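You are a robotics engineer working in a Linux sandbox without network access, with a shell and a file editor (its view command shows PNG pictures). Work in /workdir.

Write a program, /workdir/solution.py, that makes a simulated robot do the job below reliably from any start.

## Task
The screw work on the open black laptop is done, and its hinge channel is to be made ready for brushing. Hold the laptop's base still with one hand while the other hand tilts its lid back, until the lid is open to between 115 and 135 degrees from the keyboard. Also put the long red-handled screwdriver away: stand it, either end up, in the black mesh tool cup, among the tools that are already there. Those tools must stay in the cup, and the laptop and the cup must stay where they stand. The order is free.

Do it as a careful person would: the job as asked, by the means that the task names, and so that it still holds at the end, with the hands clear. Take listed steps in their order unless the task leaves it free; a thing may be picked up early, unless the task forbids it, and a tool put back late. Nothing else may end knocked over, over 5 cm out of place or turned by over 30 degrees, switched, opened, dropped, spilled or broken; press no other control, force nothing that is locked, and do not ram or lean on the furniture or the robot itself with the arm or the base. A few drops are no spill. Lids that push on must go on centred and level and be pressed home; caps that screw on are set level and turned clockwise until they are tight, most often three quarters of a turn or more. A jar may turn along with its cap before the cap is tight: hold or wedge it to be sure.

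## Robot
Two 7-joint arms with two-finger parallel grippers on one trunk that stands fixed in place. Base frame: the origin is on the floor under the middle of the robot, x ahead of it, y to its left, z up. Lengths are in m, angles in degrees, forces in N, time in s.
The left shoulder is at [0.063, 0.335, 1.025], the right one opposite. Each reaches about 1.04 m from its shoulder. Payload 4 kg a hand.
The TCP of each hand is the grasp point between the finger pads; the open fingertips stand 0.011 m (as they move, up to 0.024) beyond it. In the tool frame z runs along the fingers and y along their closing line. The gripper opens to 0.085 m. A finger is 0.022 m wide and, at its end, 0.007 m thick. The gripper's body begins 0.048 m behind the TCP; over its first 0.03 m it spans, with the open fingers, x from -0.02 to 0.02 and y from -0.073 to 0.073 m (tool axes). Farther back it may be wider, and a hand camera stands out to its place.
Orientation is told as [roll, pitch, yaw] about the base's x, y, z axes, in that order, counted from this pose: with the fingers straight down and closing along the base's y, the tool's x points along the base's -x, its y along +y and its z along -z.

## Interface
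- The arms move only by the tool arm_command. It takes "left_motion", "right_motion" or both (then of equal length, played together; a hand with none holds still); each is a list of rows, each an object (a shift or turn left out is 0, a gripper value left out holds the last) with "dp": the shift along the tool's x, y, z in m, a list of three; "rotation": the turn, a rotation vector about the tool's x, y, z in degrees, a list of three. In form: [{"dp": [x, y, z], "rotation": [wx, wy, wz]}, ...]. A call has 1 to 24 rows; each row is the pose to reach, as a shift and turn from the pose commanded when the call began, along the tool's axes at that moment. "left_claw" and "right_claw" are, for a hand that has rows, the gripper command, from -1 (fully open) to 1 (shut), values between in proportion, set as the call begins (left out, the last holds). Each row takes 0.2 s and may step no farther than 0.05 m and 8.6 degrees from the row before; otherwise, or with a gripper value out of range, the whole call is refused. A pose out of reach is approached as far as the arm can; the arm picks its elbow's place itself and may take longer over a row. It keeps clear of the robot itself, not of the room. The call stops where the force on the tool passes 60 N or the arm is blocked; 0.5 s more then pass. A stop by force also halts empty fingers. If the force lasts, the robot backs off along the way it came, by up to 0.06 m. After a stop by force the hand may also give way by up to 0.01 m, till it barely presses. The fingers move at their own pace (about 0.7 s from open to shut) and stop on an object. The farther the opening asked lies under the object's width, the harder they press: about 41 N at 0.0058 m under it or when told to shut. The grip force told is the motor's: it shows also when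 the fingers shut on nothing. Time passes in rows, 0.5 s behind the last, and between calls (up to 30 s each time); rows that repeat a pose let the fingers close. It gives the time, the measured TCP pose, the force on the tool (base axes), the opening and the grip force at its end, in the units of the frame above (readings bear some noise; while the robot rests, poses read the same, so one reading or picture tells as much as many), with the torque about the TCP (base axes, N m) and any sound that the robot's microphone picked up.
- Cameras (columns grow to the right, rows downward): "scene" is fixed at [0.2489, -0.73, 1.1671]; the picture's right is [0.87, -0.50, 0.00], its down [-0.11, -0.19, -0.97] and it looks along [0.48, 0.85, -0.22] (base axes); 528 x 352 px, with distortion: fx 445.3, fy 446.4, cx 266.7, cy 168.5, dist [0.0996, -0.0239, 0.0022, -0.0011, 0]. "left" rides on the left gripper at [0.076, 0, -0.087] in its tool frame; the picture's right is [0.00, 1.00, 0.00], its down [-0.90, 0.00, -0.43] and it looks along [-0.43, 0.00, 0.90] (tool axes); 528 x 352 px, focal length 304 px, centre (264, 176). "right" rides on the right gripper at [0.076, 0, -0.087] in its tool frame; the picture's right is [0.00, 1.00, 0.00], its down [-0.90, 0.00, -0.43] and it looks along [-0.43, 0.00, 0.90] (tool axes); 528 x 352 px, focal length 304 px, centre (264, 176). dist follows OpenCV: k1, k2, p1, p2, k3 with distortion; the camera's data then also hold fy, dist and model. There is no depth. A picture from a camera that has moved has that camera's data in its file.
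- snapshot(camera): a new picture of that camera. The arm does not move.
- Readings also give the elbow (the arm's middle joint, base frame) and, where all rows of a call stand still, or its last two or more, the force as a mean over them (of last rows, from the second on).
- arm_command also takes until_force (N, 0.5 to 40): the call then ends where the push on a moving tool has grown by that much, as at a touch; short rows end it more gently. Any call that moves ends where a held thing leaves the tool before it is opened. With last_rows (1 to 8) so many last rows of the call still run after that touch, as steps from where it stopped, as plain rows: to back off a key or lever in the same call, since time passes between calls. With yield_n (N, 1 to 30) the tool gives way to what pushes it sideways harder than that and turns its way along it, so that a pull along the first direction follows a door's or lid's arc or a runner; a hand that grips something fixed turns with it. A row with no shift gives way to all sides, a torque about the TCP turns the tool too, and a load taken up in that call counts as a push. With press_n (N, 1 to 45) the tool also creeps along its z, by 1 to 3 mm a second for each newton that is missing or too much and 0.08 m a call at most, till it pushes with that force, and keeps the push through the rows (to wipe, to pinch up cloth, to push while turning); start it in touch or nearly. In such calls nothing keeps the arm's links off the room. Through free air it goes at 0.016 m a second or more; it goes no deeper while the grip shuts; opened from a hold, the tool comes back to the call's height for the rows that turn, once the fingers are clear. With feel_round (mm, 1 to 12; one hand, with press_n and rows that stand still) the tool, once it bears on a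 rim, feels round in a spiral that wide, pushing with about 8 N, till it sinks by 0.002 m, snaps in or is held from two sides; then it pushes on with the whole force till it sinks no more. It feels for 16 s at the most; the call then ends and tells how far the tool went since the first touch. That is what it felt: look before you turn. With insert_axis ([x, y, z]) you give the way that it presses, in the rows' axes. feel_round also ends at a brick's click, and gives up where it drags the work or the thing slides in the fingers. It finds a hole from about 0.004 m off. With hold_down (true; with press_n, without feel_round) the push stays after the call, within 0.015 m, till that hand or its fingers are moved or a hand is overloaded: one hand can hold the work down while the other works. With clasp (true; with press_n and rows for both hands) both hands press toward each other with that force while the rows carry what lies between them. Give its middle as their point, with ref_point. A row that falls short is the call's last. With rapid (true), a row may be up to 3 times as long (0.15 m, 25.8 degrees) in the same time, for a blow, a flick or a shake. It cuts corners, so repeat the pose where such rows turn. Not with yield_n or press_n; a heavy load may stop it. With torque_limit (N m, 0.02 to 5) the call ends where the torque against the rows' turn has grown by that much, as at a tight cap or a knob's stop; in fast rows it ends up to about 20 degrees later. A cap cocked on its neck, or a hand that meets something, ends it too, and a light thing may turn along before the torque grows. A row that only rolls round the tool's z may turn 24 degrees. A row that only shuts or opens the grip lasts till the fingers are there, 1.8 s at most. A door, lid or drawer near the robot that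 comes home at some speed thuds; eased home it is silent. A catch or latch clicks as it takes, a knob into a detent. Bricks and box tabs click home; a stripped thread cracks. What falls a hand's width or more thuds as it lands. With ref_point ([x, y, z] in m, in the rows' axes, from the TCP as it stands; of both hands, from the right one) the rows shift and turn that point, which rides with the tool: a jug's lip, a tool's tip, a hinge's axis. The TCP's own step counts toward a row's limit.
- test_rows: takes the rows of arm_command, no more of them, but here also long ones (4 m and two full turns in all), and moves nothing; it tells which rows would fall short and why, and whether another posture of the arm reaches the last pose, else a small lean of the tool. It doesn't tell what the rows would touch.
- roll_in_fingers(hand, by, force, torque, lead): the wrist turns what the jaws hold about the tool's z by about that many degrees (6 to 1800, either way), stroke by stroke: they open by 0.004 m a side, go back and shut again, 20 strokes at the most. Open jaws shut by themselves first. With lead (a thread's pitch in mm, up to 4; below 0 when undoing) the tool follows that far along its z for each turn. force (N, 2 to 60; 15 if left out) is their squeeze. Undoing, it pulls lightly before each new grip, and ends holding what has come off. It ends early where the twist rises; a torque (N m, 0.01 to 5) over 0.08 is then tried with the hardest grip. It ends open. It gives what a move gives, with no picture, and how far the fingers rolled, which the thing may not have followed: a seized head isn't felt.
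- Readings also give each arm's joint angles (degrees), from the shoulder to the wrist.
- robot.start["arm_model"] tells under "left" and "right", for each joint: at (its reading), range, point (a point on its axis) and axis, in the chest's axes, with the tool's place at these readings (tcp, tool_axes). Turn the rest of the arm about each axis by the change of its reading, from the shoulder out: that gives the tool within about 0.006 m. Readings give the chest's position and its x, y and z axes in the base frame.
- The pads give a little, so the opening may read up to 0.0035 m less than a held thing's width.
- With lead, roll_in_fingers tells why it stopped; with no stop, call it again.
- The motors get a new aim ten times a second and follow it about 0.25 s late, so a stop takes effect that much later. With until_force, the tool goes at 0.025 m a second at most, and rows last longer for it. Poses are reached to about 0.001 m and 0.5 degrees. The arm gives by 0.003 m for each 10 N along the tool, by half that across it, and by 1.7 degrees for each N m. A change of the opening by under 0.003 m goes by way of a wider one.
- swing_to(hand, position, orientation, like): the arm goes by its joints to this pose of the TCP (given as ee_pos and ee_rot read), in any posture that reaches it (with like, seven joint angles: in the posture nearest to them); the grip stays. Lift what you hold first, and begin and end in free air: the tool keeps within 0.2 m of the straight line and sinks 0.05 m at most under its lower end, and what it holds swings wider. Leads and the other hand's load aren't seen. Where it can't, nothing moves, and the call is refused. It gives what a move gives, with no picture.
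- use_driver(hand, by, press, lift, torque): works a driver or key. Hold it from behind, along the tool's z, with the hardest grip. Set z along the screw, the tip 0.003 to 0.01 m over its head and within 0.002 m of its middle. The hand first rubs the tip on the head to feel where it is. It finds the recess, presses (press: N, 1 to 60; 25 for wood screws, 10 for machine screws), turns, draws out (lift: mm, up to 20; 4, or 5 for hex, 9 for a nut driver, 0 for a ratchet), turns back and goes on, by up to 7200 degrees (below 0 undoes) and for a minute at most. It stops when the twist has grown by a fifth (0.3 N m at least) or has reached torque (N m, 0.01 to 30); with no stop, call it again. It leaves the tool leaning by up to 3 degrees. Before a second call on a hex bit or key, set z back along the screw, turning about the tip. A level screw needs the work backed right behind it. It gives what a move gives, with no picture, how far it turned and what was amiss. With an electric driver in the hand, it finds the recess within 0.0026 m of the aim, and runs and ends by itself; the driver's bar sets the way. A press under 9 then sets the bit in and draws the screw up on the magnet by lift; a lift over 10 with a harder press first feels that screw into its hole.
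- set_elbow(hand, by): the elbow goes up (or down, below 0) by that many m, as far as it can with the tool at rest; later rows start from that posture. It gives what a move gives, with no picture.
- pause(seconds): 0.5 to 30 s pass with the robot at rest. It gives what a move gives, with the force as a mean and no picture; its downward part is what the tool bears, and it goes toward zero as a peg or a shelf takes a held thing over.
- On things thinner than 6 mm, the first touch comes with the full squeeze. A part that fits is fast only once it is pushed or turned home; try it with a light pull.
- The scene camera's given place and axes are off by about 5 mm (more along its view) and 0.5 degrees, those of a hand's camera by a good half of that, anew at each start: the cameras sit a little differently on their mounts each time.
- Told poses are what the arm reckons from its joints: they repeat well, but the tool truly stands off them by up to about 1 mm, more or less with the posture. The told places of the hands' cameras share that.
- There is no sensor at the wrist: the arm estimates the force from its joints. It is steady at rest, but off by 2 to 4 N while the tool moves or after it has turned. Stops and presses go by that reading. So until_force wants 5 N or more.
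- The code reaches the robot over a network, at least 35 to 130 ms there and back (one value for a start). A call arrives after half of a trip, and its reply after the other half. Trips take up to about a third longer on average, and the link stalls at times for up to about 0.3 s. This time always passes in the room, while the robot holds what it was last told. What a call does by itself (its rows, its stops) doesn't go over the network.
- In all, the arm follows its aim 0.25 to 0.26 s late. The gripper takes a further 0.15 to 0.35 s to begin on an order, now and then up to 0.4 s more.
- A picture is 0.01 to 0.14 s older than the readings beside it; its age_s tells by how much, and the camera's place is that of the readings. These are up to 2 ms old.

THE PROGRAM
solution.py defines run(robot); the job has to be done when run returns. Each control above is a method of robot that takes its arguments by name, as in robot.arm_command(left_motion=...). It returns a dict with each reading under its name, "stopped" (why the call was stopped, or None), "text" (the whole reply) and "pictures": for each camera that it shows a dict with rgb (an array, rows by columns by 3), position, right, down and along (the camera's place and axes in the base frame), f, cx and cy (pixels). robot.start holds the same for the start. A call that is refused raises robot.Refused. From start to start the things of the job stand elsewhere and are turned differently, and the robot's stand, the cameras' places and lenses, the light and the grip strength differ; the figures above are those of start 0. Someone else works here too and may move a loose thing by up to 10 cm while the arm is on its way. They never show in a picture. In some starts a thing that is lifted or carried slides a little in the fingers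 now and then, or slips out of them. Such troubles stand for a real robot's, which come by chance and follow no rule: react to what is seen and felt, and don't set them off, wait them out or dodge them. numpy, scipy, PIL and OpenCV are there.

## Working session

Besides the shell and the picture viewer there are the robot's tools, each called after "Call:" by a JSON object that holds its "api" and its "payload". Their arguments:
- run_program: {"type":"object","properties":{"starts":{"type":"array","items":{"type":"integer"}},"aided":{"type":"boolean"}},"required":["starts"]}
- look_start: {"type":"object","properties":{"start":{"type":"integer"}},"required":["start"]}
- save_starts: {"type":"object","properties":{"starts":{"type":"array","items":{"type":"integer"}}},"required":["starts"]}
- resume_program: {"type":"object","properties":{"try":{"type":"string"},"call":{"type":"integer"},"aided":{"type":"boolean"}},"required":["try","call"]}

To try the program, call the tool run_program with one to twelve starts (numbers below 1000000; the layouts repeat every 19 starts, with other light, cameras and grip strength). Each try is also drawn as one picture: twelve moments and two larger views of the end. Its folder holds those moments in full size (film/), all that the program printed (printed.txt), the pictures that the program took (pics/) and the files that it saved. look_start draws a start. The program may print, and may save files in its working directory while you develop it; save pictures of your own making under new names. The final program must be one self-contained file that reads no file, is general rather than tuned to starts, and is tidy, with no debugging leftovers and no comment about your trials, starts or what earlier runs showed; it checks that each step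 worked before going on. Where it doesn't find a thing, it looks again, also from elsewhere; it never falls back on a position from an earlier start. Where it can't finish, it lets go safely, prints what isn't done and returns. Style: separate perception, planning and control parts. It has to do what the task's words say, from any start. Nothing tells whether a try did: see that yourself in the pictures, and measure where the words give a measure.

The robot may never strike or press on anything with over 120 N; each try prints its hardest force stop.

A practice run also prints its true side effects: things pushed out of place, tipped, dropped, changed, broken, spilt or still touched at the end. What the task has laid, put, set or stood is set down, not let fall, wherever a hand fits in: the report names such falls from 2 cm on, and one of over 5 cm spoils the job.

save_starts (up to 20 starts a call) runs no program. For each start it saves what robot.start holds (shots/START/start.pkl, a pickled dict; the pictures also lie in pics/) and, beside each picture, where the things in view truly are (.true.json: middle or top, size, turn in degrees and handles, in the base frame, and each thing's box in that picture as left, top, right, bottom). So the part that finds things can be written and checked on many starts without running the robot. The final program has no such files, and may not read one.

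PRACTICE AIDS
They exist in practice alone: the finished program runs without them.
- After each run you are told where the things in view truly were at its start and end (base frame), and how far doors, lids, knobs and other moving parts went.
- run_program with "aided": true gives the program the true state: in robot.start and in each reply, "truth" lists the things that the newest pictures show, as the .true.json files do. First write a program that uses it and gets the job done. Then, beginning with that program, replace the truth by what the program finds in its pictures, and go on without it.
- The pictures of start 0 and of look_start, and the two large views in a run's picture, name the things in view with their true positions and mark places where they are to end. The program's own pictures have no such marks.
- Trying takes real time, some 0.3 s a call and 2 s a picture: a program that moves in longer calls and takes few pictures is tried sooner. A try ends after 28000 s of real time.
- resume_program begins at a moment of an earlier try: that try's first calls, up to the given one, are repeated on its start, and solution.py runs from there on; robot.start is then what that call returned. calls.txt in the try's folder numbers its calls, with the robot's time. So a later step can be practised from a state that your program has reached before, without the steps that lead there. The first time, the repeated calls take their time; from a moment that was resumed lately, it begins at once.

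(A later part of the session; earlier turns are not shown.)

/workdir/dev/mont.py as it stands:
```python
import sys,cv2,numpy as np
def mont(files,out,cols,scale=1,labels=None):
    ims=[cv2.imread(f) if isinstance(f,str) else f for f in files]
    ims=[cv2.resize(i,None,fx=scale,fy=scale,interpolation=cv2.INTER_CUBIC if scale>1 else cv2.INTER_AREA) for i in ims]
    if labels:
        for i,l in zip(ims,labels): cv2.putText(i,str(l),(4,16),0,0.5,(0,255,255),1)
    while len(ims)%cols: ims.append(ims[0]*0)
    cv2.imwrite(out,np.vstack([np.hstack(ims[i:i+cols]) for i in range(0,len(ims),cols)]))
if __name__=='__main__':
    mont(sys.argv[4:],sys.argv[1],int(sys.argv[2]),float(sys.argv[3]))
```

View /workdir/dev/a.png

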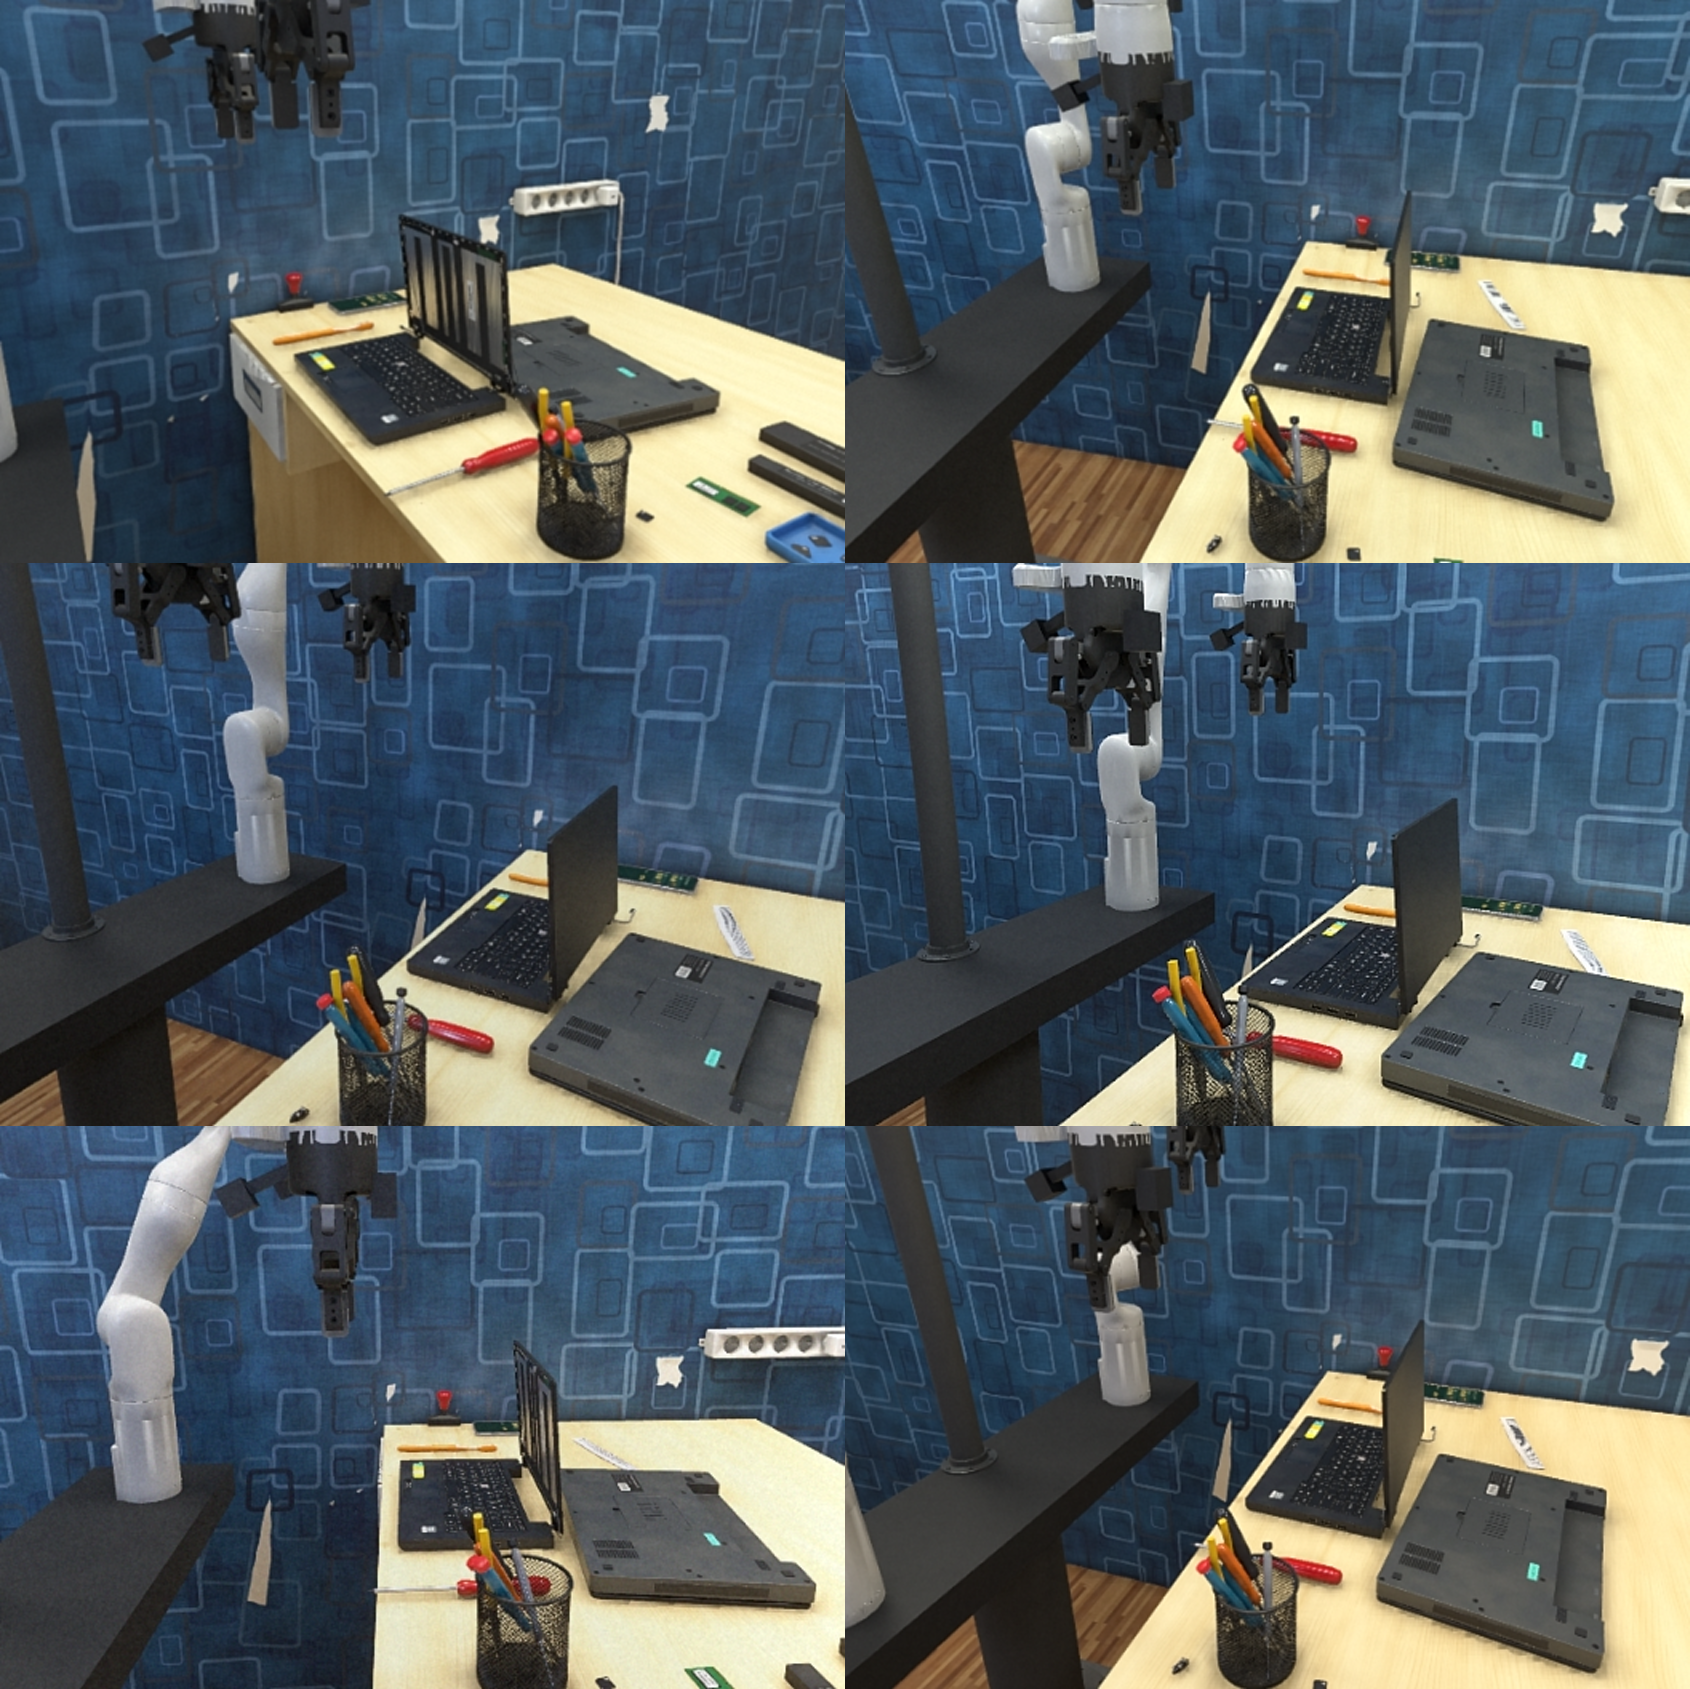

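```bash
cd /workdir; cat > solution.py <<'E'
import numpy as np, pickle, time
from scipy.spatial.transform import Rotation as Rot
R0=np.diag([-1.,1,-1])
def rot_of(e): return Rot.from_euler('xyz',e,degrees=True).as_matrix()@R0
def eul_of(R): return Rot.from_matrix(R@R0).as_euler('xyz',degrees=True)
CAM=np.array([0.076,0,-0.087])
def cam_pose(pos,target,up):
    along=np.array(target,float)-pos; along/=np.linalg.norm(along)
    right=np.cross(along,up); right/=np.linalg.norm(right)
    down=np.cross(along,right)
    C=np.array([[0,1,0],[-0.9031,0,-0.4295],[-0.4295,0,0.9031]]).T
    R=Rot.from_matrix(np.c_[right,down,along]@C.T).as_matrix()
    return np.array(pos)-R@CAM,R
def run(robot):
    st=robot.start
    T={t['name']:t for t in st['truth']} if isinstance(st['truth'],list) else None
    print(type(st['truth']), list(T) if T else st['truth'].keys())
    S={'r':st}
    def go(h,p,R,claw=None):
        r=S['r']; p0=np.array(r[h+'_ee_pos']); Ra=rot_of(r[h+'_ee_rot'])
        dp=Ra.T@(p-p0); rv=Rot.from_matrix(Ra.T@R).as_rotvec(degrees=True)
        n=int(max(np.linalg.norm(dp)/0.04,np.linalg.norm(rv)/8))+1
        rows=[{'dp':list(dp*k/n),'rotation':list(rv*k/n)} for k in range(1,n+1)]
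        kw={h+'_motion':rows}
        if claw is not None: kw[h+'_claw']=claw
        S['r']=r=robot.arm_command(**kw)
        print(h,r['stopped'],np.round(np.array(r[h+'_ee_pos'])-p,4),r[h+'_joint angles'],list(r['pictures']))
    shots=[]
    def snap(c):
        r=robot.snapshot(camera=c); shots.append((c,r['pictures'][c]))
        return r
    cup=np.array(T['mesh tool cup']['centre']); sd=np.array(T['red screwdriver']['centre']); lap=np.array(T['open laptop']['centre'])
    print(robot.test_rows(right_motion=[{'rotation':[0,0,90]},{'rotation':[0,0,179]}]))
    p,R=cam_pose(np.array([0.62,-0.2,1.25]),[0.64,-0.2,0.77],[1,0,0])
    r=robot.swing_to(hand='right',position=list(p),orientation=list(eul_of(R))); S['r']=r; print(r['text'])
    r=snap('right'); print(r['text']); print(r.keys())
    p,R=cam_pose(np.array([0.5,0.15,1.27]),[0.68,0.13,0.8],[1,0,0])
    r=robot.swing_to(hand='left',position=list(p),orientation=list(eul_of(R))); S['r']=r; print(r['text'])
    snap('left')
    p,R=cam_pose(cup+[0,0,0.29],cup,[1,0,0]); go('right',p,R); print(S['r']['text']); snap('right')
    p,R=cam_pose(cup+[0.04,0,0.27],cup,[1,0,0]); go('right',p,R); snap('right')
    p,R=cam_pose(cup+[0.0,-0.12,0.24],cup,[1,1,0]); go('right',p,R); snap('right')
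    p,R=cam_pose(cup+[0.0,-0.2,0.1],cup,[0,0,1]); go('right',p,R); snap('right')
    p,R=cam_pose(cup+[0.0,-0.12,0.3],cup,[1,1,0]); go('right',p,R)
    p,R=cam_pose(sd+[0.0,0,0.28],sd,[1,0,0]); go('right',p,R); snap('right')
    p,R=cam_pose(lap+[-0.08,0,0.32],lap,[1,0,0]); go('left',p,R); snap('left')
    snap('scene')
    pickle.dump(shots,open('shots.pkl','wb'))
E
```

```text
(no output)
```

Call:
{"api": "run_program", "payload": {"starts": [0], "aided": true}}

```text
start 0: the program ran to its end; ended at 32 s after 19 calls; force stops 0; side effects: none; picture: runs/002_start0/film.png
truly, at the start (base frame, m): open laptop middle [0.68, 0.126, 0.779], turned -91.0 degrees; laptop lid middle [0.783, 0.123, 0.898], turned to 85.0 degrees (shut 0.0, open 135.0); red screwdriver middle [0.643, -0.13, 0.78], turned -90.0 degrees; mesh tool cup middle [0.69, -0.27, 0.82], turned -90.0 degrees; black screwdriver middle [0.681, -0.248, 0.854], turned -87.0 degrees; long nose pliers middle [0.66, -0.271, 0.85], turned -88.0 degrees; orange screwdriver middle [0.686, -0.261, 0.838], turned -89.0 degrees; teal precision screwdriver middle [0.684, -0.286, 0.84], turned -98.0 degrees; teal precision screwdriver middle [0.683, -0.271, 0.833], turned -88.0 degrees; grey precision screwdriver middle [0.7, -0.263, 0.83], turned -143.0 degrees; wad of old tape middle [0.619, -0.311, 0.775]
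truly, at the end (base frame, m): open laptop middle [0.68, 0.126, 0.779], turned -91.0 degrees; laptop lid middle [0.783, 0.123, 0.898], turned to 85.0 degrees (shut 0.0, open 135.0); red screwdriver middle [0.643, -0.13, 0.78], turned -90.0 degrees; mesh tool cup middle [0.69, -0.27, 0.82], turned -90.0 degrees; black screwdriver middle [0.681, -0.248, 0.854], turned -87.0 degrees; orange screwdriver middle [0.686, -0.261, 0.838], turned -89.0 degrees; long nose pliers middle [0.66, -0.271, 0.85], turned -88.0 degrees; grey precision screwdriver middle [0.7, -0.263, 0.83], turned -143.0 degrees; teal precision screwdriver middle [0.683, -0.271, 0.833], turned -88.0 degrees; teal precision screwdriver middle [0.684, -0.286, 0.84], turned -98.0 degrees; right click key middle [0.591, 0.127, 0.787], slid to -0.0 (shut 0.0, open 0.001); touchpad middle [0.618, 0.146, 0.787], slid to -0.0 (shut 0.0, open 0.001); space key middle [0.66, 0.148, 0.787], slid to -0.0 (shut 0.0, open 0.001); right alt key middle [0.659, 0.099, 0.787], slid to -0.0 (shut 0.0, open 0.001); menu key middle [0.659, 0.083, 0.787], slid to -0.0 (shut 0.0, open 0.001); letter n key middle [0.677, 0.126, 0.787], slid to -0.0 (shut 0.0, open 0.001)
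truly, parts that move: laptop lid turns from 0 (shut) to 135 (open) degrees: 85 at the start, 85 to 85 on the way, 85 at the end; right arrow key slides from 0 (shut) to 1 (open) mm: -0 at the start, -0 to -0 on the way, -0 at the end; page down key slides from 0 (shut) to 1 (open) mm: -0 at the start, -0 to -0 on the way, -0 at the end; down arrow key slides from 0 (shut) to 1 (open) mm: -0 at the start, -0 to -0 on the way, -0 at the end; right shift key slides from 0 (shut) to 1 (open) mm: -0 at the start, -0 to -0 on the way, -0 at the end; right click key slides from 0 (shut) to 1 (open) mm: -0 at the start, -0 to -0 on the way, -0 at the end; touchpad slides from 0 (shut) to 1 (open) mm: -0 at the start, -0 to -0 on the way, -0 at the end; space key slides from 0 (shut) to 1 (open) mm: -0 at the start, -0 to -0 on the way, -0 at the end
_ee_pos: [0.5936, -0.1996, 1.138]
right_ee_rot: [0.0, 27.6, -179.7]
right_ft_force: [-1.3, -4.8, -1.0]
right_wrist_torque: [0.59, -0.07, 0.01]
right_width: 0.0853
right_finger_force: 0.0
right_joint angles: [48.0, 15.0, 40.5, 81.6, -5.6, 59.7, -8.9]
right_elbow: [0.141, -0.2509, 1.43]
chest position: [-0.0, 0.0001, 1.0248]
chest axes: [[1.0, 0.0, 0.0], [0.0, 1.0, 0.0], [0.0, 0.0, 1.0]]
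taken
dict_keys(['stopped', 'text', 'taken', 'truth', 'pictures'])
time: 17.0
left_ee_pos: [0.5105, 0.1451, 1.1553]
left_ee_rot: [3.0, 46.2, -178.1]
left_ft_force: [9.8, -7.1, 6.7]
left_wrist_torque: [1.06, 1.79, 0.51]
left_width: 0.0853
left_finger_force: 0.0
left_joint angles: [-64.1, -23.2, -72.0, 105.0, -20.6, 36.8, -5.1]
left_elbow: [-0.024, 0.1799, 1.4089]
right_ee_pos: [0.5936, -0.1996, 1.1379]
right_ee_rot: [0.0, 27.6, -179.7]
right_ft_force: [0.3, -3.5, 0.8]
right_wrist_torque: [0.43, 0.37, -0.06]
right_width: 0.0853
right_finger_force: 0.0
right_joint angles: [48.0, 15.0, 40.4, 81.6, -5.6, 59.6, -8.9]
right_elbow: [0.141, -0.2509, 1.43]
chest position: [-0.0, 0.0001, 1.0248]
chest axes: [[1.0, 0.0, 0.0], [0.0, 1.0, 0.0], [0.0, 0.0, 1.0]]
right None [ 0.0003 -0.0007 -0.0003] [28.7, 27.3, 32.7, 89.3, -19.9, 42.4, 9.2] []
time: 18.7
left_ee_pos: [0.5105, 0.145, 1.1552]
left_ee_rot: [3.1, 46.2, -178.1]
left_ft_force: [9.7, -8.2, 7.4]
left_wrist_torque: [1.03, 1.67, 0.33]
left_width: 0.0853
left_finger_force: 0.1
left_joint angles: [-64.0, -23.2, -72.0, 105.0, -20.6, 36.8, -5.1]
left_elbow: [-0.024, 0.1799, 1.4089]
right_ee_pos: [0.659, -0.2707, 0.9985]
right_ee_rot: [-0.1, 25.8, 179.7]
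right_ft_force: [-1.6, -4.2, 0.1]
right_wrist_torque: [0.42, 0.07, 0.06]
right_width: 0.0853
right_finger_force: 0.1
right_joint angles: [28.7, 27.3, 32.7, 89.3, -19.9, 42.4, 9.2]
right_elbow: [0.235, -0.241, 1.3969]
right joints allow a turn about the tool's z of: [220.0, -230.0]
chest position: [-0.0, 0.0001, 1.0248]
chest axes: [[1.0, 0.0, 0.0], [0.0, 1.0, 0.0], [0.0, 0.0, 1.0]]
right None [-0.0004  0.0005  0.0005] [24.4, 36.3, 33.1, 73.8, -22.3, 59.0, 9.6] []
right None [-0.0005 -0.001  -0.0001] [-33.8, 45.0, -16.6, 78.0, -40.9, 61.5, 80.4] []
right None [-0.0012  0.0024  0.0055] [-30.5, 102.8, -35.3, 1.3, -44.1, 116.3, 105.2] []
right None [-0.0003  0.0005  0.0002] [-31.6, 40.1, -14.2, 72.4, -37.0, 67.6, 74.3] []
right None [-0.0006 -0.0005  0.0003] [55.2, 33.2, 46.4, 95.5, -25.6, 37.3, -1.5] []
left None [ 0.0006 -0.0004  0.0001] [-111.8, -31.2, -121.3, 106.5, -36.6, 20.3, 7.8] []
```

```bash
cd /workdir; ls runs/002_start0 runs/002_start0/*/ | head -70; head -c 1800 runs/002_start0/printed.txt; cat runs/002_start0/calls.txt | cut -c1-200
```

```text
runs/002_start0:
calls.txt
film
film.png
pics
printed.txt
shots.pkl
solution.py

runs/002_start0/film/:
00_0s.png
01_9s.png
02_9s.png
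03_17s.png
04_17s.png
05_22s.png
06_22s.png
07_28s.png
08_28s.png
09_32s.png
10_32s.png
11_32s.png

runs/002_start0/pics/:
000_left.json
000_left.png
000_right.json
000_right.png
000_scene.json
000_scene.png
004_right.json
004_right.png
007_left.json
007_left.png
009_right.json
009_right.png
011_right.json
011_right.png
013_right.json
013_right.png
016_right.json
016_right.png
020_right.json
020_right.png
022_left.json
022_left.png
023_scene.json
023_scene.png
<class 'list'> ['open laptop', 'laptop lid', 'red screwdriver', 'mesh tool cup', 'black screwdriver', 'long nose pliers', 'orange screwdriver', 'teal precision screwdriver', 'grey precision screwdriver', 'wad of old tape']
{'stopped': None, 'text': 'every row is in reach', 'every row is in reach': '', 'truth': [{'name': 'open laptop', 'centre': [0.68, 0.126, 0.779], 'size': [0.303, 0.206, 0.018], 'yaw': -91.0, 'tilt': 0, 'foot_top_z': [0.77, 0.788]}, {'name': 'laptop lid', 'centre': [0.783, 0.123, 0.898], 'handles': [[0.773, 0.124, 0.997]], 'moves': 'turns', 'axis': [0.02, 1.0, 0.0], 'pivot': [0.788, 0.124, 0.79], 'now': 85.0, 'shut_open': [0.0, 135.0]}, {'name': 'red screwdriver', 'centre': [0.643, -0.13, 0.78], 'size': [0.022, 0.019, 0.207], 'yaw': -90.0, 'tilt': 90, 'foot_top_z': [0.77, 0.789]}, {'name': 'mesh tool cup', 'centre': [0.69, -0.27, 0.82], 'size': [0.088, 0.088, 0.101], 'yaw': -90.0, 'tilt': 0, 'foot_top_z': [0.77, 0.871]}, {'name': 'black screwdriver', 'centre': [0.681, -0.248, 0.854], 'size': [0.019, 0.016, 0.167], 'yaw': -87.0, 'tilt': 33, 'foot_top_z': [0.777, 0.93]}, {'name': 'long nose pliers', 'centre': [0.66, -0.271, 0.85], 'size': [0.045, 0.008, 0.155], 'yaw': -88.0, 'tilt': 8, 'foot_top_z': [0.773, 0.928]}, {'name': 'orange screwdriver', 'centre': [0.686, -0.261, 0.838], 'size': [0.015, 0.013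, 0.148], 'yaw': -89.0, 'tilt': 30, 'foot_top_z': [0.77, 0.905]}, {'name': 'teal precision screwdriver', 'centre': [0.684, -0.286, 0.84], 'size': [0.014, 0.014, 0.156], 'yaw': -98.0, 'tilt': 33, 'foot_top_z': [0.769, 0.91]}, {'name': 'teal precision screwdriver', 'centre': [0.683, -0.271, 0.833], 'size': [0.014, 0.014, 0.146], 'yaw': -88.0, 'tilt': 36, 'foot_top_z': [0.77, 0.897]}, {'name': 'grey precision screwdriver', 'centre': [0.7, -0.263, 0.83], 'size':1 0.1 s test_rows
2 8.6 s swing_to
3 8.7 s snapshot
4 17.0 s swing_to
5 17.1 s snapshot
6 18.7 s arm_command
7 18.8 s snapshot
8 19.8 s arm_command
9 19.9 s snapshot
10 22.0 s arm_command
11 22.1 s snapshot
12 24.8 s arm_command
13 24.9 s snapshot
14 27.7 s arm_command
15 30.2 s arm_command
16 30.2 s snapshot
17 31.8 s arm_command
18 31.9 s snapshot
19 32.0 s snapshot
```

View /workdir/runs/002_start0/film.png

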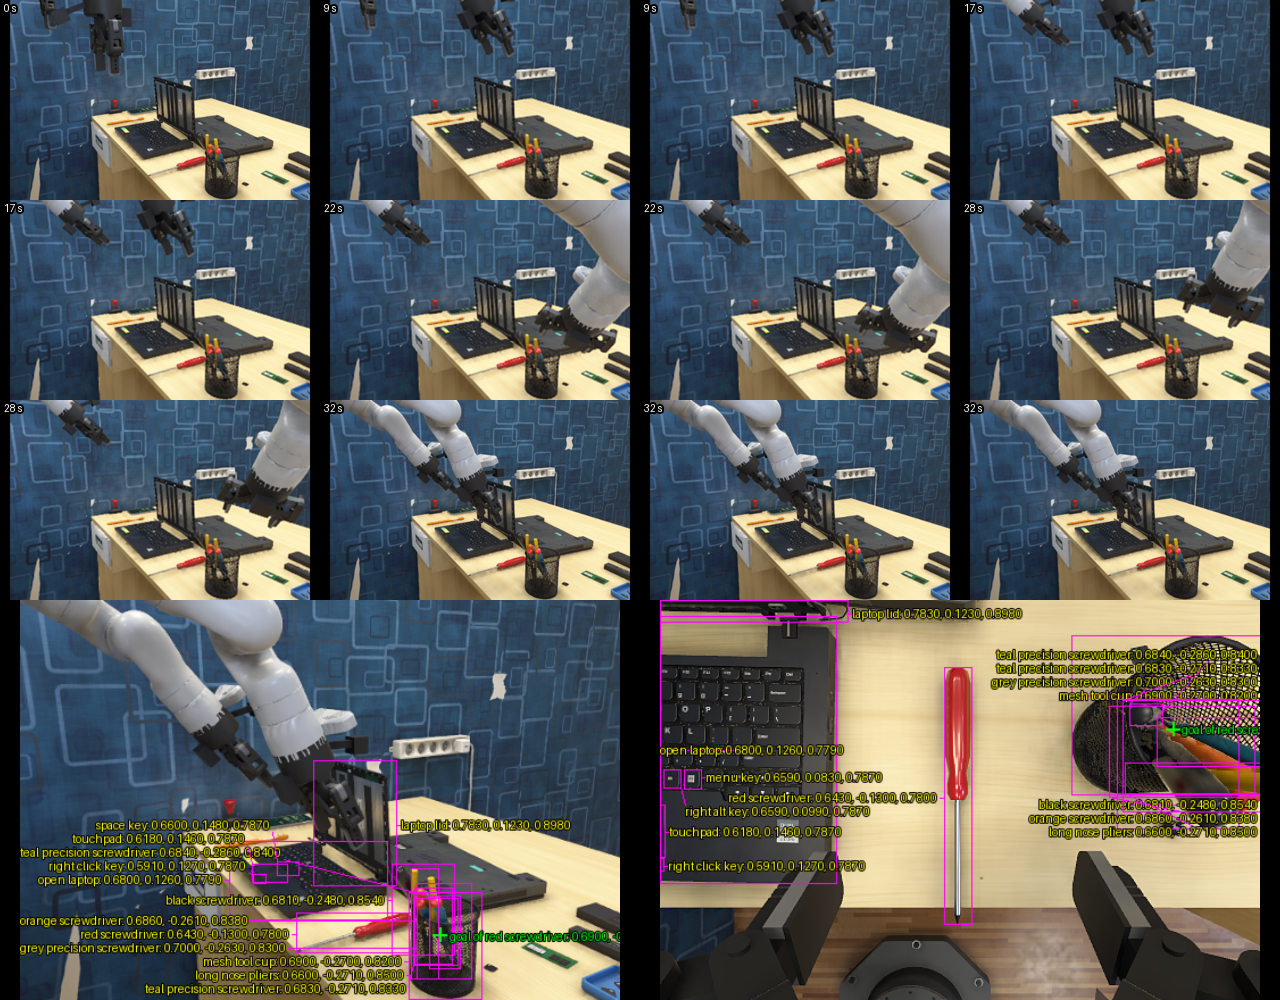

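```bash
cd /workdir; P=runs/002_start0/pics; python3 dev/mont.py dev/a.png 2 1.5 $P/004_right.png $P/007_left.png $P/009_right.png $P/011_right.png $P/016_right.png $P/022_left.png
```

```text
(no output)
```

View /workdir/dev/a.png

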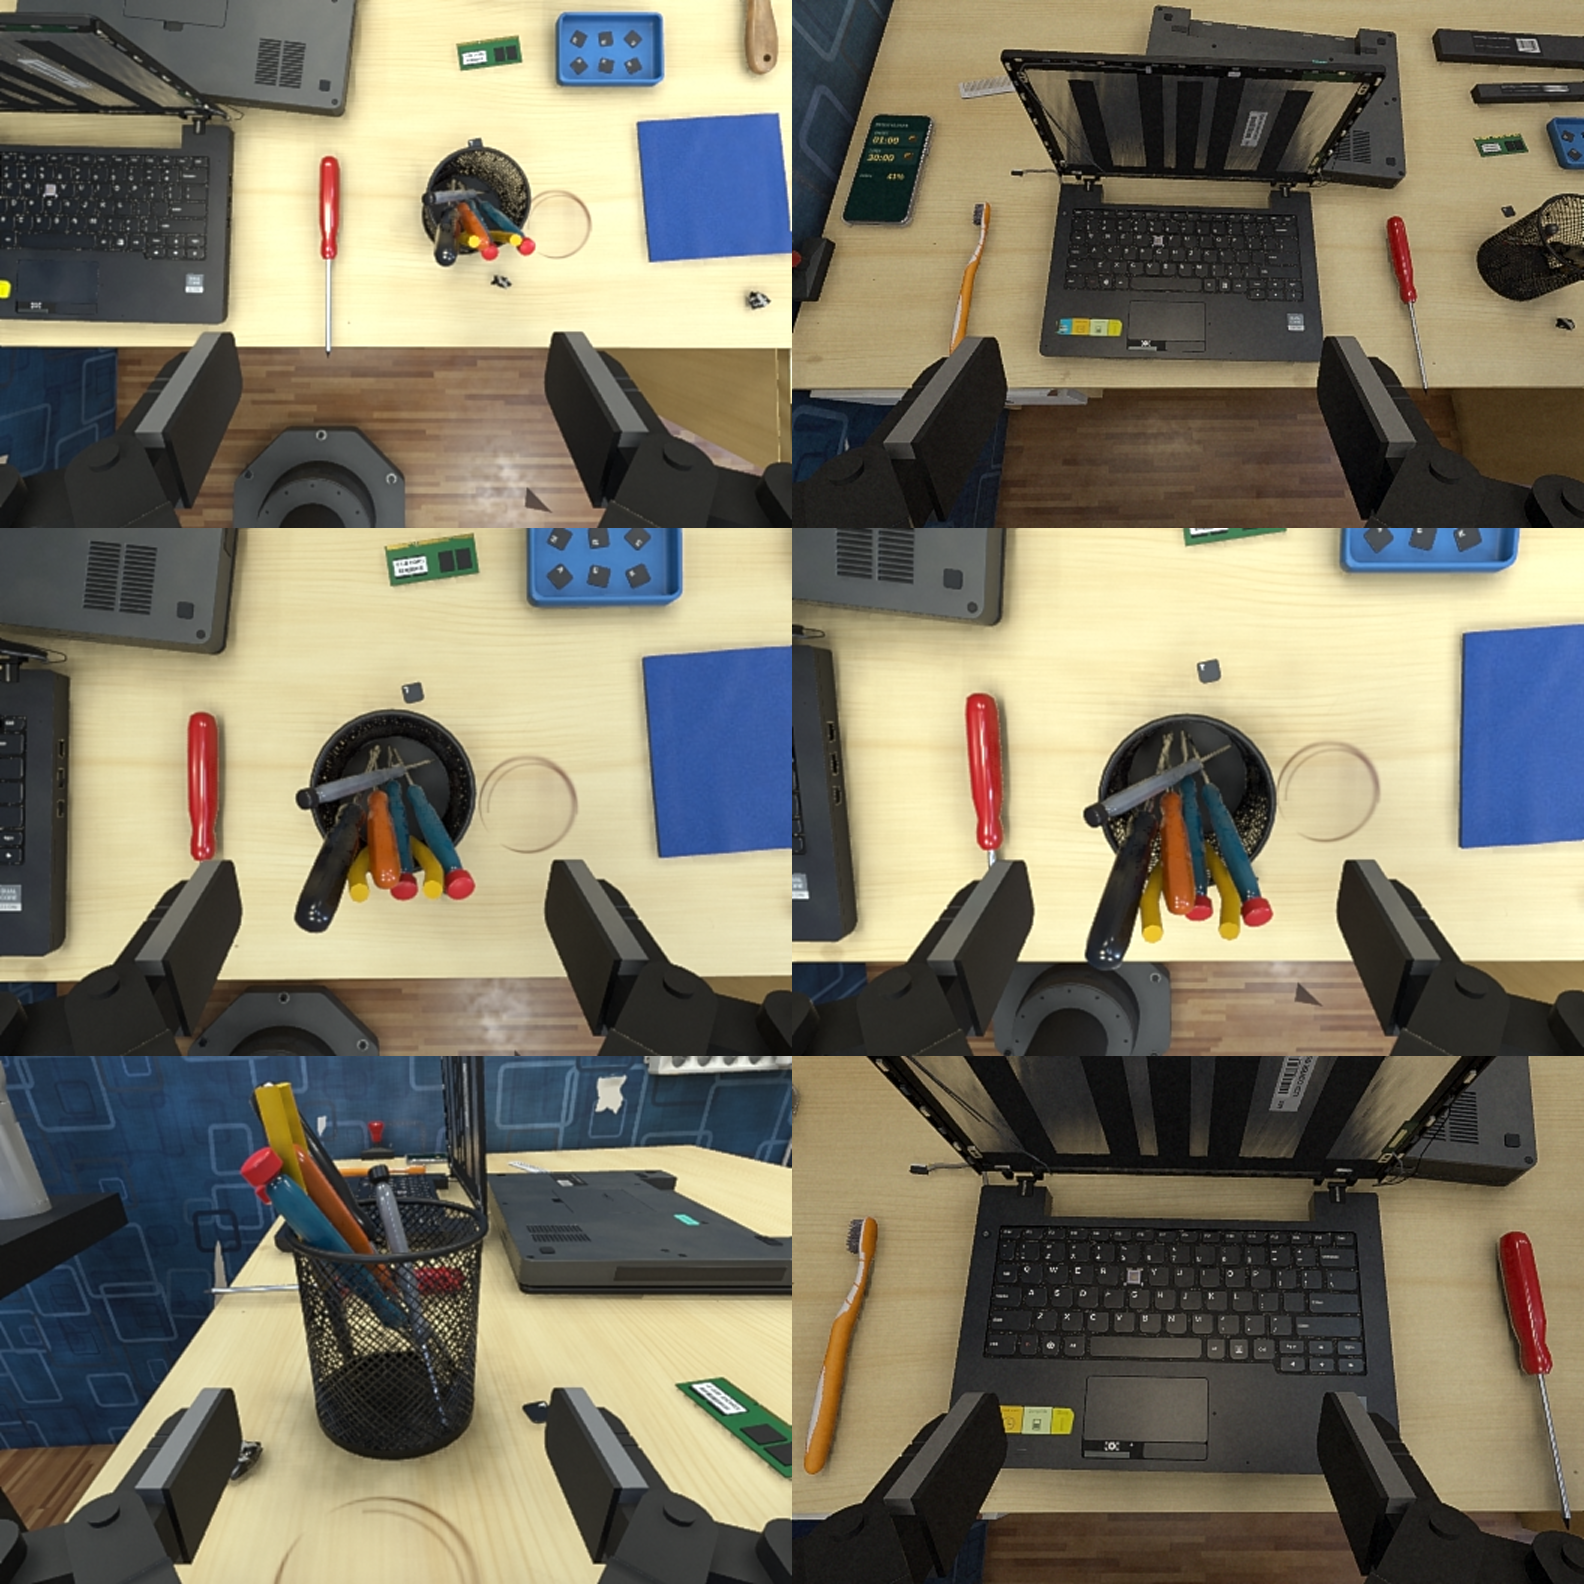

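```bash
cd /workdir; cat > dev/meas.py <<'E'
import pickle,numpy as np,cv2
shots=pickle.load(open('runs/002_start0/shots.pkl','rb'))
def proj(p,X):
    d=np.asarray(X,float)-p['position']
    z=d@p['along']; return np.stack([p['cx']+p['f']*(d@p['right'])/z,p['cy']+p['f']*(d@p['down'])/z],-1)
def rect(p,o,eu,ev,us,vs):
    X=o+us[:,None,None]*eu+vs[None,:,None]*ev
    q=proj(p,X).astype(np.float32)-0.5
    return cv2.remap(p['rgb'],q[...,0],q[...,1],cv2.INTER_CUBIC)
def grid(im,us,vs,step=0.01):
    im=im.copy()
    for k,u in enumerate(us):
        if abs(u/step-round(u/step))<1e-6:
            im[k,::4]=(0,255,0); cv2.putText(im,'%d'%round(u*1000),(0,k),0,0.35,(255,0,255),1)
    for k,v in enumerate(vs):
        if abs(v/step-round(v/step))<1e-6:
            im[::4,k]=(0,255,0); cv2.putText(im,'%d'%round(v*1000),(k,10),0,0.35,(255,0,255),1)
    return im
if __name__=='__main__':
    us=np.round(np.arange(0.12,-0.12,-0.00025),6); vs=np.round(np.arange(0.03,-0.03,-0.00025),6)
    a=grid(rect(shots[6][1],np.array([0.643,-0.13,0.78]),np.array([1,0,0]),np.array([0,1,0]),us,vs),us,vs)
    us2=np.round(np.arange(0.14,-0.14,-0.0004),6); vs2=np.round(np.arange(0.18,-0.18,-0.0004),6)
    y=np.radians(-1.1);eu=np.array([np.cos(y),np.sin(y),0]);ev=np.array([-np.sin(y),np.cos(y),0])
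    b=grid(rect(shots[1][1],np.array([0.68,0.126,0.788]),eu,ev,us2,vs2),us2,vs2,0.02)
    t=np.radians(85); el=-np.cos(t)*eu+np.sin(t)*np.array([0,0,1])
    us3=np.round(np.arange(0.24,-0.02,-0.0004),6)
    c=grid(rect(shots[1][1],np.array([0.788,0.124,0.79]),el,ev,us3,vs2),us3,vs2,0.02)
    bc=np.vstack([c,b]); bc=(255*(bc/255.)**0.6).astype(np.uint8)
    a=np.vstack([a,np.zeros((bc.shape[0]-a.shape[0],a.shape[1],3),np.uint8)])
    cv2.imwrite('dev/a.png',np.hstack([a,bc])[...,::-1])
E
python3 dev/meas.py
```

```text
(no output)
```

View /workdir/dev/a.png

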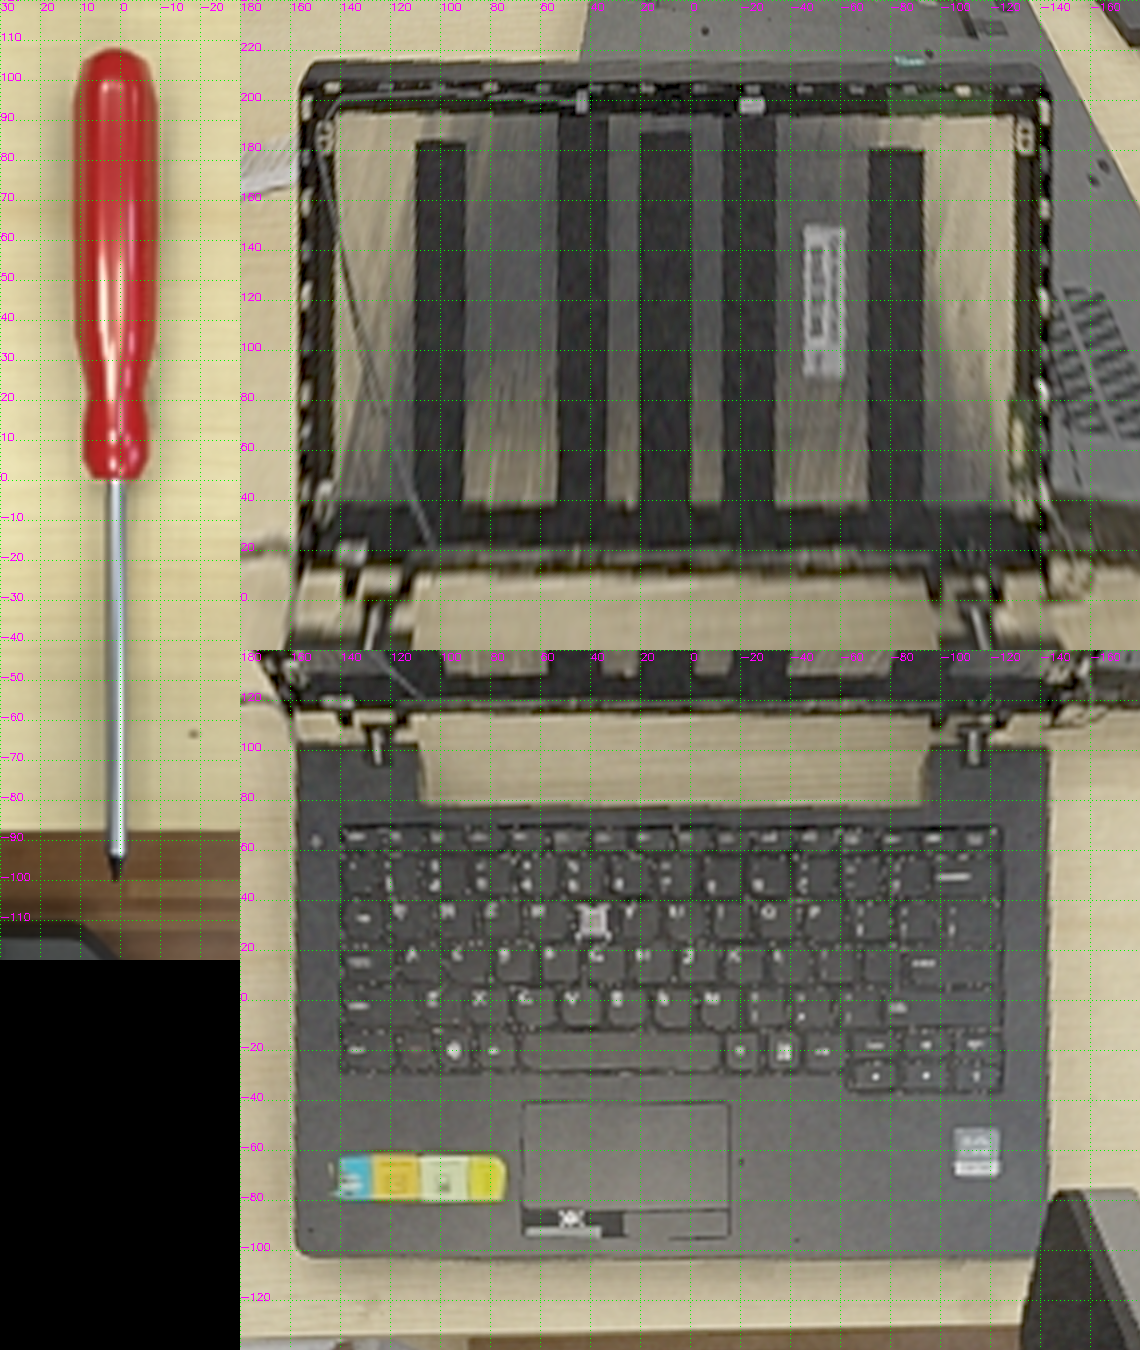

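```bash
cd /workdir; cat > solution.py <<'E'
import numpy as np
from scipy.spatial.transform import Rotation as Rot
R0=np.diag([-1.,1,-1]); UP=np.array([0,0,1.])
def unit(v): v=np.asarray(v,float); return v/np.linalg.norm(v)
def rot_of(e): return Rot.from_euler('xyz',e,degrees=True).as_matrix()@R0
def eul_of(R): return Rot.from_matrix(R@R0).as_euler('xyz',degrees=True)
def turn(axis,deg): return Rot.from_rotvec(unit(axis)*deg,degrees=True).as_matrix()
def head(a): return np.array([np.cos(np.radians(a)),np.sin(np.radians(a)),0])
def frame(z,x):
    z=unit(z); y=unit(np.cross(z,x)); return np.c_[np.cross(y,z),y,z]
CAM=np.array([0.076,0,-0.087])
def cam_pose(pos,target,up):
    along=unit(np.array(target,float)-pos)
    right=unit(np.cross(along,up))
    down=np.cross(along,right)
    C=np.array([[0,1,0],[-0.9031,0,-0.4295],[-0.4295,0,0.9031]]).T
    R=Rot.from_matrix(np.c_[right,down,along]@C.T).as_matrix()
    return np.array(pos)-R@CAM,R
class Arm:
    def __init__(s,robot,h,S): s.robot,s.h,s.S=robot,h,S
    def read(s,k): return s.S['r'][s.h+'_'+k]
    def pose(s): return np.array(s.read('ee_pos')),rot_of(s.read('ee_rot'))
    def log(s,tag):
        r=s.S['r']; print(tag,s.h,r['time'],r['stopped'],s.read('ee_pos'),'F',s.read('ft_force'),'w',s.read('width'),s.read('finger_force'),'q',np.round(s.read('joint angles')).astype(int).tolist())
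    def move(s,*goals,step=0.04,ang=8,claw=None,tag='',**opt):
        poses=[]; p0,Ra=s.pose()
        for p,R in goals:
            rv=Rot.from_matrix(Ra.T@R).as_rotvec(degrees=True)
            n=int(max(np.linalg.norm(p-p0)/step,np.linalg.norm(rv)/ang))+1
            poses+=[(p0+(p-p0)*k/n,Ra@Rot.from_rotvec(rv*k/n,degrees=True).as_matrix()) for k in range(1,n+1)]
            p0,Ra=p,R
        for i in range(0,len(poses),24):
            p0,Ra=s.pose()
            rows=[{'dp':(Ra.T@(p-p0)).tolist(),'rotation':Rot.from_matrix(Ra.T@R).as_rotvec(degrees=True).tolist()} for p,R in poses[i:i+24]]
            kw={s.h+'_motion':rows,**opt}
            if claw is not None: kw[s.h+'_claw']=claw
            s.S['r']=r=s.robot.arm_command(**kw); s.log(tag)
            if r['stopped']: break
        return r
    def still(s,n,claw=None,tag='',**opt):
        kw={s.h+'_motion':[{'dp':[0,0,0]}]*n,**opt}
        if claw is not None: kw[s.h+'_claw']=claw
        s.S['r']=r=s.robot.arm_command(**kw); s.log(tag); return r
    def swing(s,pose,**kw):
        s.S['r']=s.robot.swing_to(hand=s.h,position=pose[0].tolist(),orientation=eul_of(pose[1]).tolist(),**kw); s.log('swing')
def run(robot):
    st=robot.start
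    T={t['name']:t for t in st['truth']}
    S={'r':st}; L=Arm(robot,'left',S); Rr=Arm(robot,'right',S)
    cup=np.array(T['mesh tool cup']['centre']); sd=np.array(T['red screwdriver']['centre']); lap=np.array(T['open laptop']['centre'])
    tz=0.77; cup[2]=tz; lap[2]=tz
    eu=head(T['open laptop']['yaw']+90); ev=np.cross(UP,eu)
    Rr.swing(cam_pose(np.array([0.55,-0.2,1.27]),[0.64,-0.17,0.77],[1,0,0]))
    robot.snapshot(camera='right')
    L.swing(cam_pose(lap+[-0.08,0,0.47],lap+[0.04,0,0],[1,0,0]))
    robot.snapshot(camera='left')
    # lid
    piv=lap+0.108*eu+0.02*UP
    Rp=frame(eu-UP,UP)
    def push(a,r=0.197):
        t=np.radians(a); return piv+0.04*ev+r*(-np.cos(t)*eu+np.sin(t)*UP)-Rp@[0.011,0,0.024],Rp
    L.move((push(75)[0]+0.06*UP,Rp),claw=1,tag='above')
    spot=lap-0.072*eu-0.09*ev+0.018*UP
    toward=spot-[0.063,-0.335,0]; toward[2]=0; toward=unit(toward)
    Rh=frame(-UP+np.tan(np.radians(20))*toward,toward)
    tipc=lambda h:(spot+(h+0.0038)*UP-Rh@[0,0,0.024],Rh)
    Rr.move(tipc(0.2),claw=1,tag='over'); Rr.move(tipc(0.03),tag='near')
    robot.snapshot(camera='scene')
    Rr.move(tipc(0.012),step=0.005)
    r=Rr.move(tipc(-0.012),step=0.001,until_force=6,tag='touch'); print(r['text'])
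    r=Rr.still(5,press_n=15,hold_down=True,insert_axis=(Rh.T@-UP).tolist(),tag='press'); print(r['text'])
    L.move(push(75),tag='front')
    for a in range(80,126,15):
        L.move(*[push(b) for b in np.linspace(a-14 if a>80 else 76,a,14)],until_force=25,tag='push%d'%a); Rr.log('  hold')
    r=robot.snapshot(camera='scene'); print([t for t in r['truth'] if 'lap' in t['name']])
    L.move(push(113),step=0.01); L.move(cam_pose(lap+[-0.08,0,0.47],lap+[0.04,0,0],[1,0,0]),claw=-1)
    Rr.move(tipc(0.03),step=0.01); Rr.move(tipc(0.2),claw=-1)
    robot.snapshot(camera='left')
    # screwdriver
    d=np.array([-1.,0,0]); butt=sd-0.1035*d; g=butt+0.045*d
    Rr.move(cam_pose(cup+[0,0,0.33],cup,[1,0,0])); robot.snapshot(camera='right')
    Rr.move(cam_pose(sd+[0.02,0,0.28],sd+[0.02,0,0],[1,0,0])); robot.snapshot(camera='right')
    Rg=frame(-UP,-d); pg=np.r_[g[:2],tz+0.0265]
    Rr.move((pg+0.15*UP,Rg),claw=-0.2); Rr.move((pg+0.03*UP,Rg)); Rr.move((pg,Rg),step=0.005,until_force=10,tag='down')
    Rr.still(2,claw=1,tag='shut'); Rr.still(3,tag='shut')
    tip=Rg.T@(butt+0.207*d-pg); print('tip',tip)
    robot.snapshot(camera='right')
    Rr.move((pg+0.08*UP,Rg),step=0.015,tag='lift')
    robot.snapshot(camera='right')
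    w=head(85); lean=12
    ax=-UP*np.cos(np.radians(lean))-w*np.sin(np.radians(lean))
    Ri=frame(np.cross(-ax,np.cross(w,-ax)),-ax)
    goal=cup+[0.024,-0.004,0.003]
    ins=lambda h:(goal-ax*h-Ri@tip,Ri)
    Rr.move((pg+0.27*UP,Rg),step=0.025,tag='up')
    Rr.move(ins(0.15),step=0.02,ang=6,tag='pre')
    L.move(cam_pose(cup+[-0.2,0.18,0.33],cup+[0,0,0.17],UP)); robot.snapshot(camera='left'); robot.snapshot(camera='right');robot.snapshot(camera='scene')
    Rr.move(ins(0.09),step=0.005,until_force=8,tag='in')
    robot.snapshot(camera='left')
    r=Rr.move(ins(0.015),step=0.003,until_force=6,tag='in')
    if not r['stopped']: r=Rr.move(ins(-0.01),step=0.0012,until_force=6,tag='in')
    print(r['text'][:200]); p,R=Rr.pose(); print('tip at',p+R@tip-cup)
    robot.snapshot(camera='left')
    Rr.still(4,claw=0.2,tag='open'); robot.snapshot(camera='left')
    Rr.still(4,claw=-0.1,tag='open'); 
    p,R=Rr.pose(); Rr.move((p-0.06*R[:,2],R),step=0.01); robot.snapshot(camera='left')
    Rr.move((p-0.06*R[:,2]+0.15*UP,R),claw=-1)
    r=robot.snapshot(camera='left'); print([t for t in r['truth'] if 'red' in t['name'] or 'cup' in t['name']])
    robot.snapshot(camera='scene')
E
```

```text
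(no output)
```

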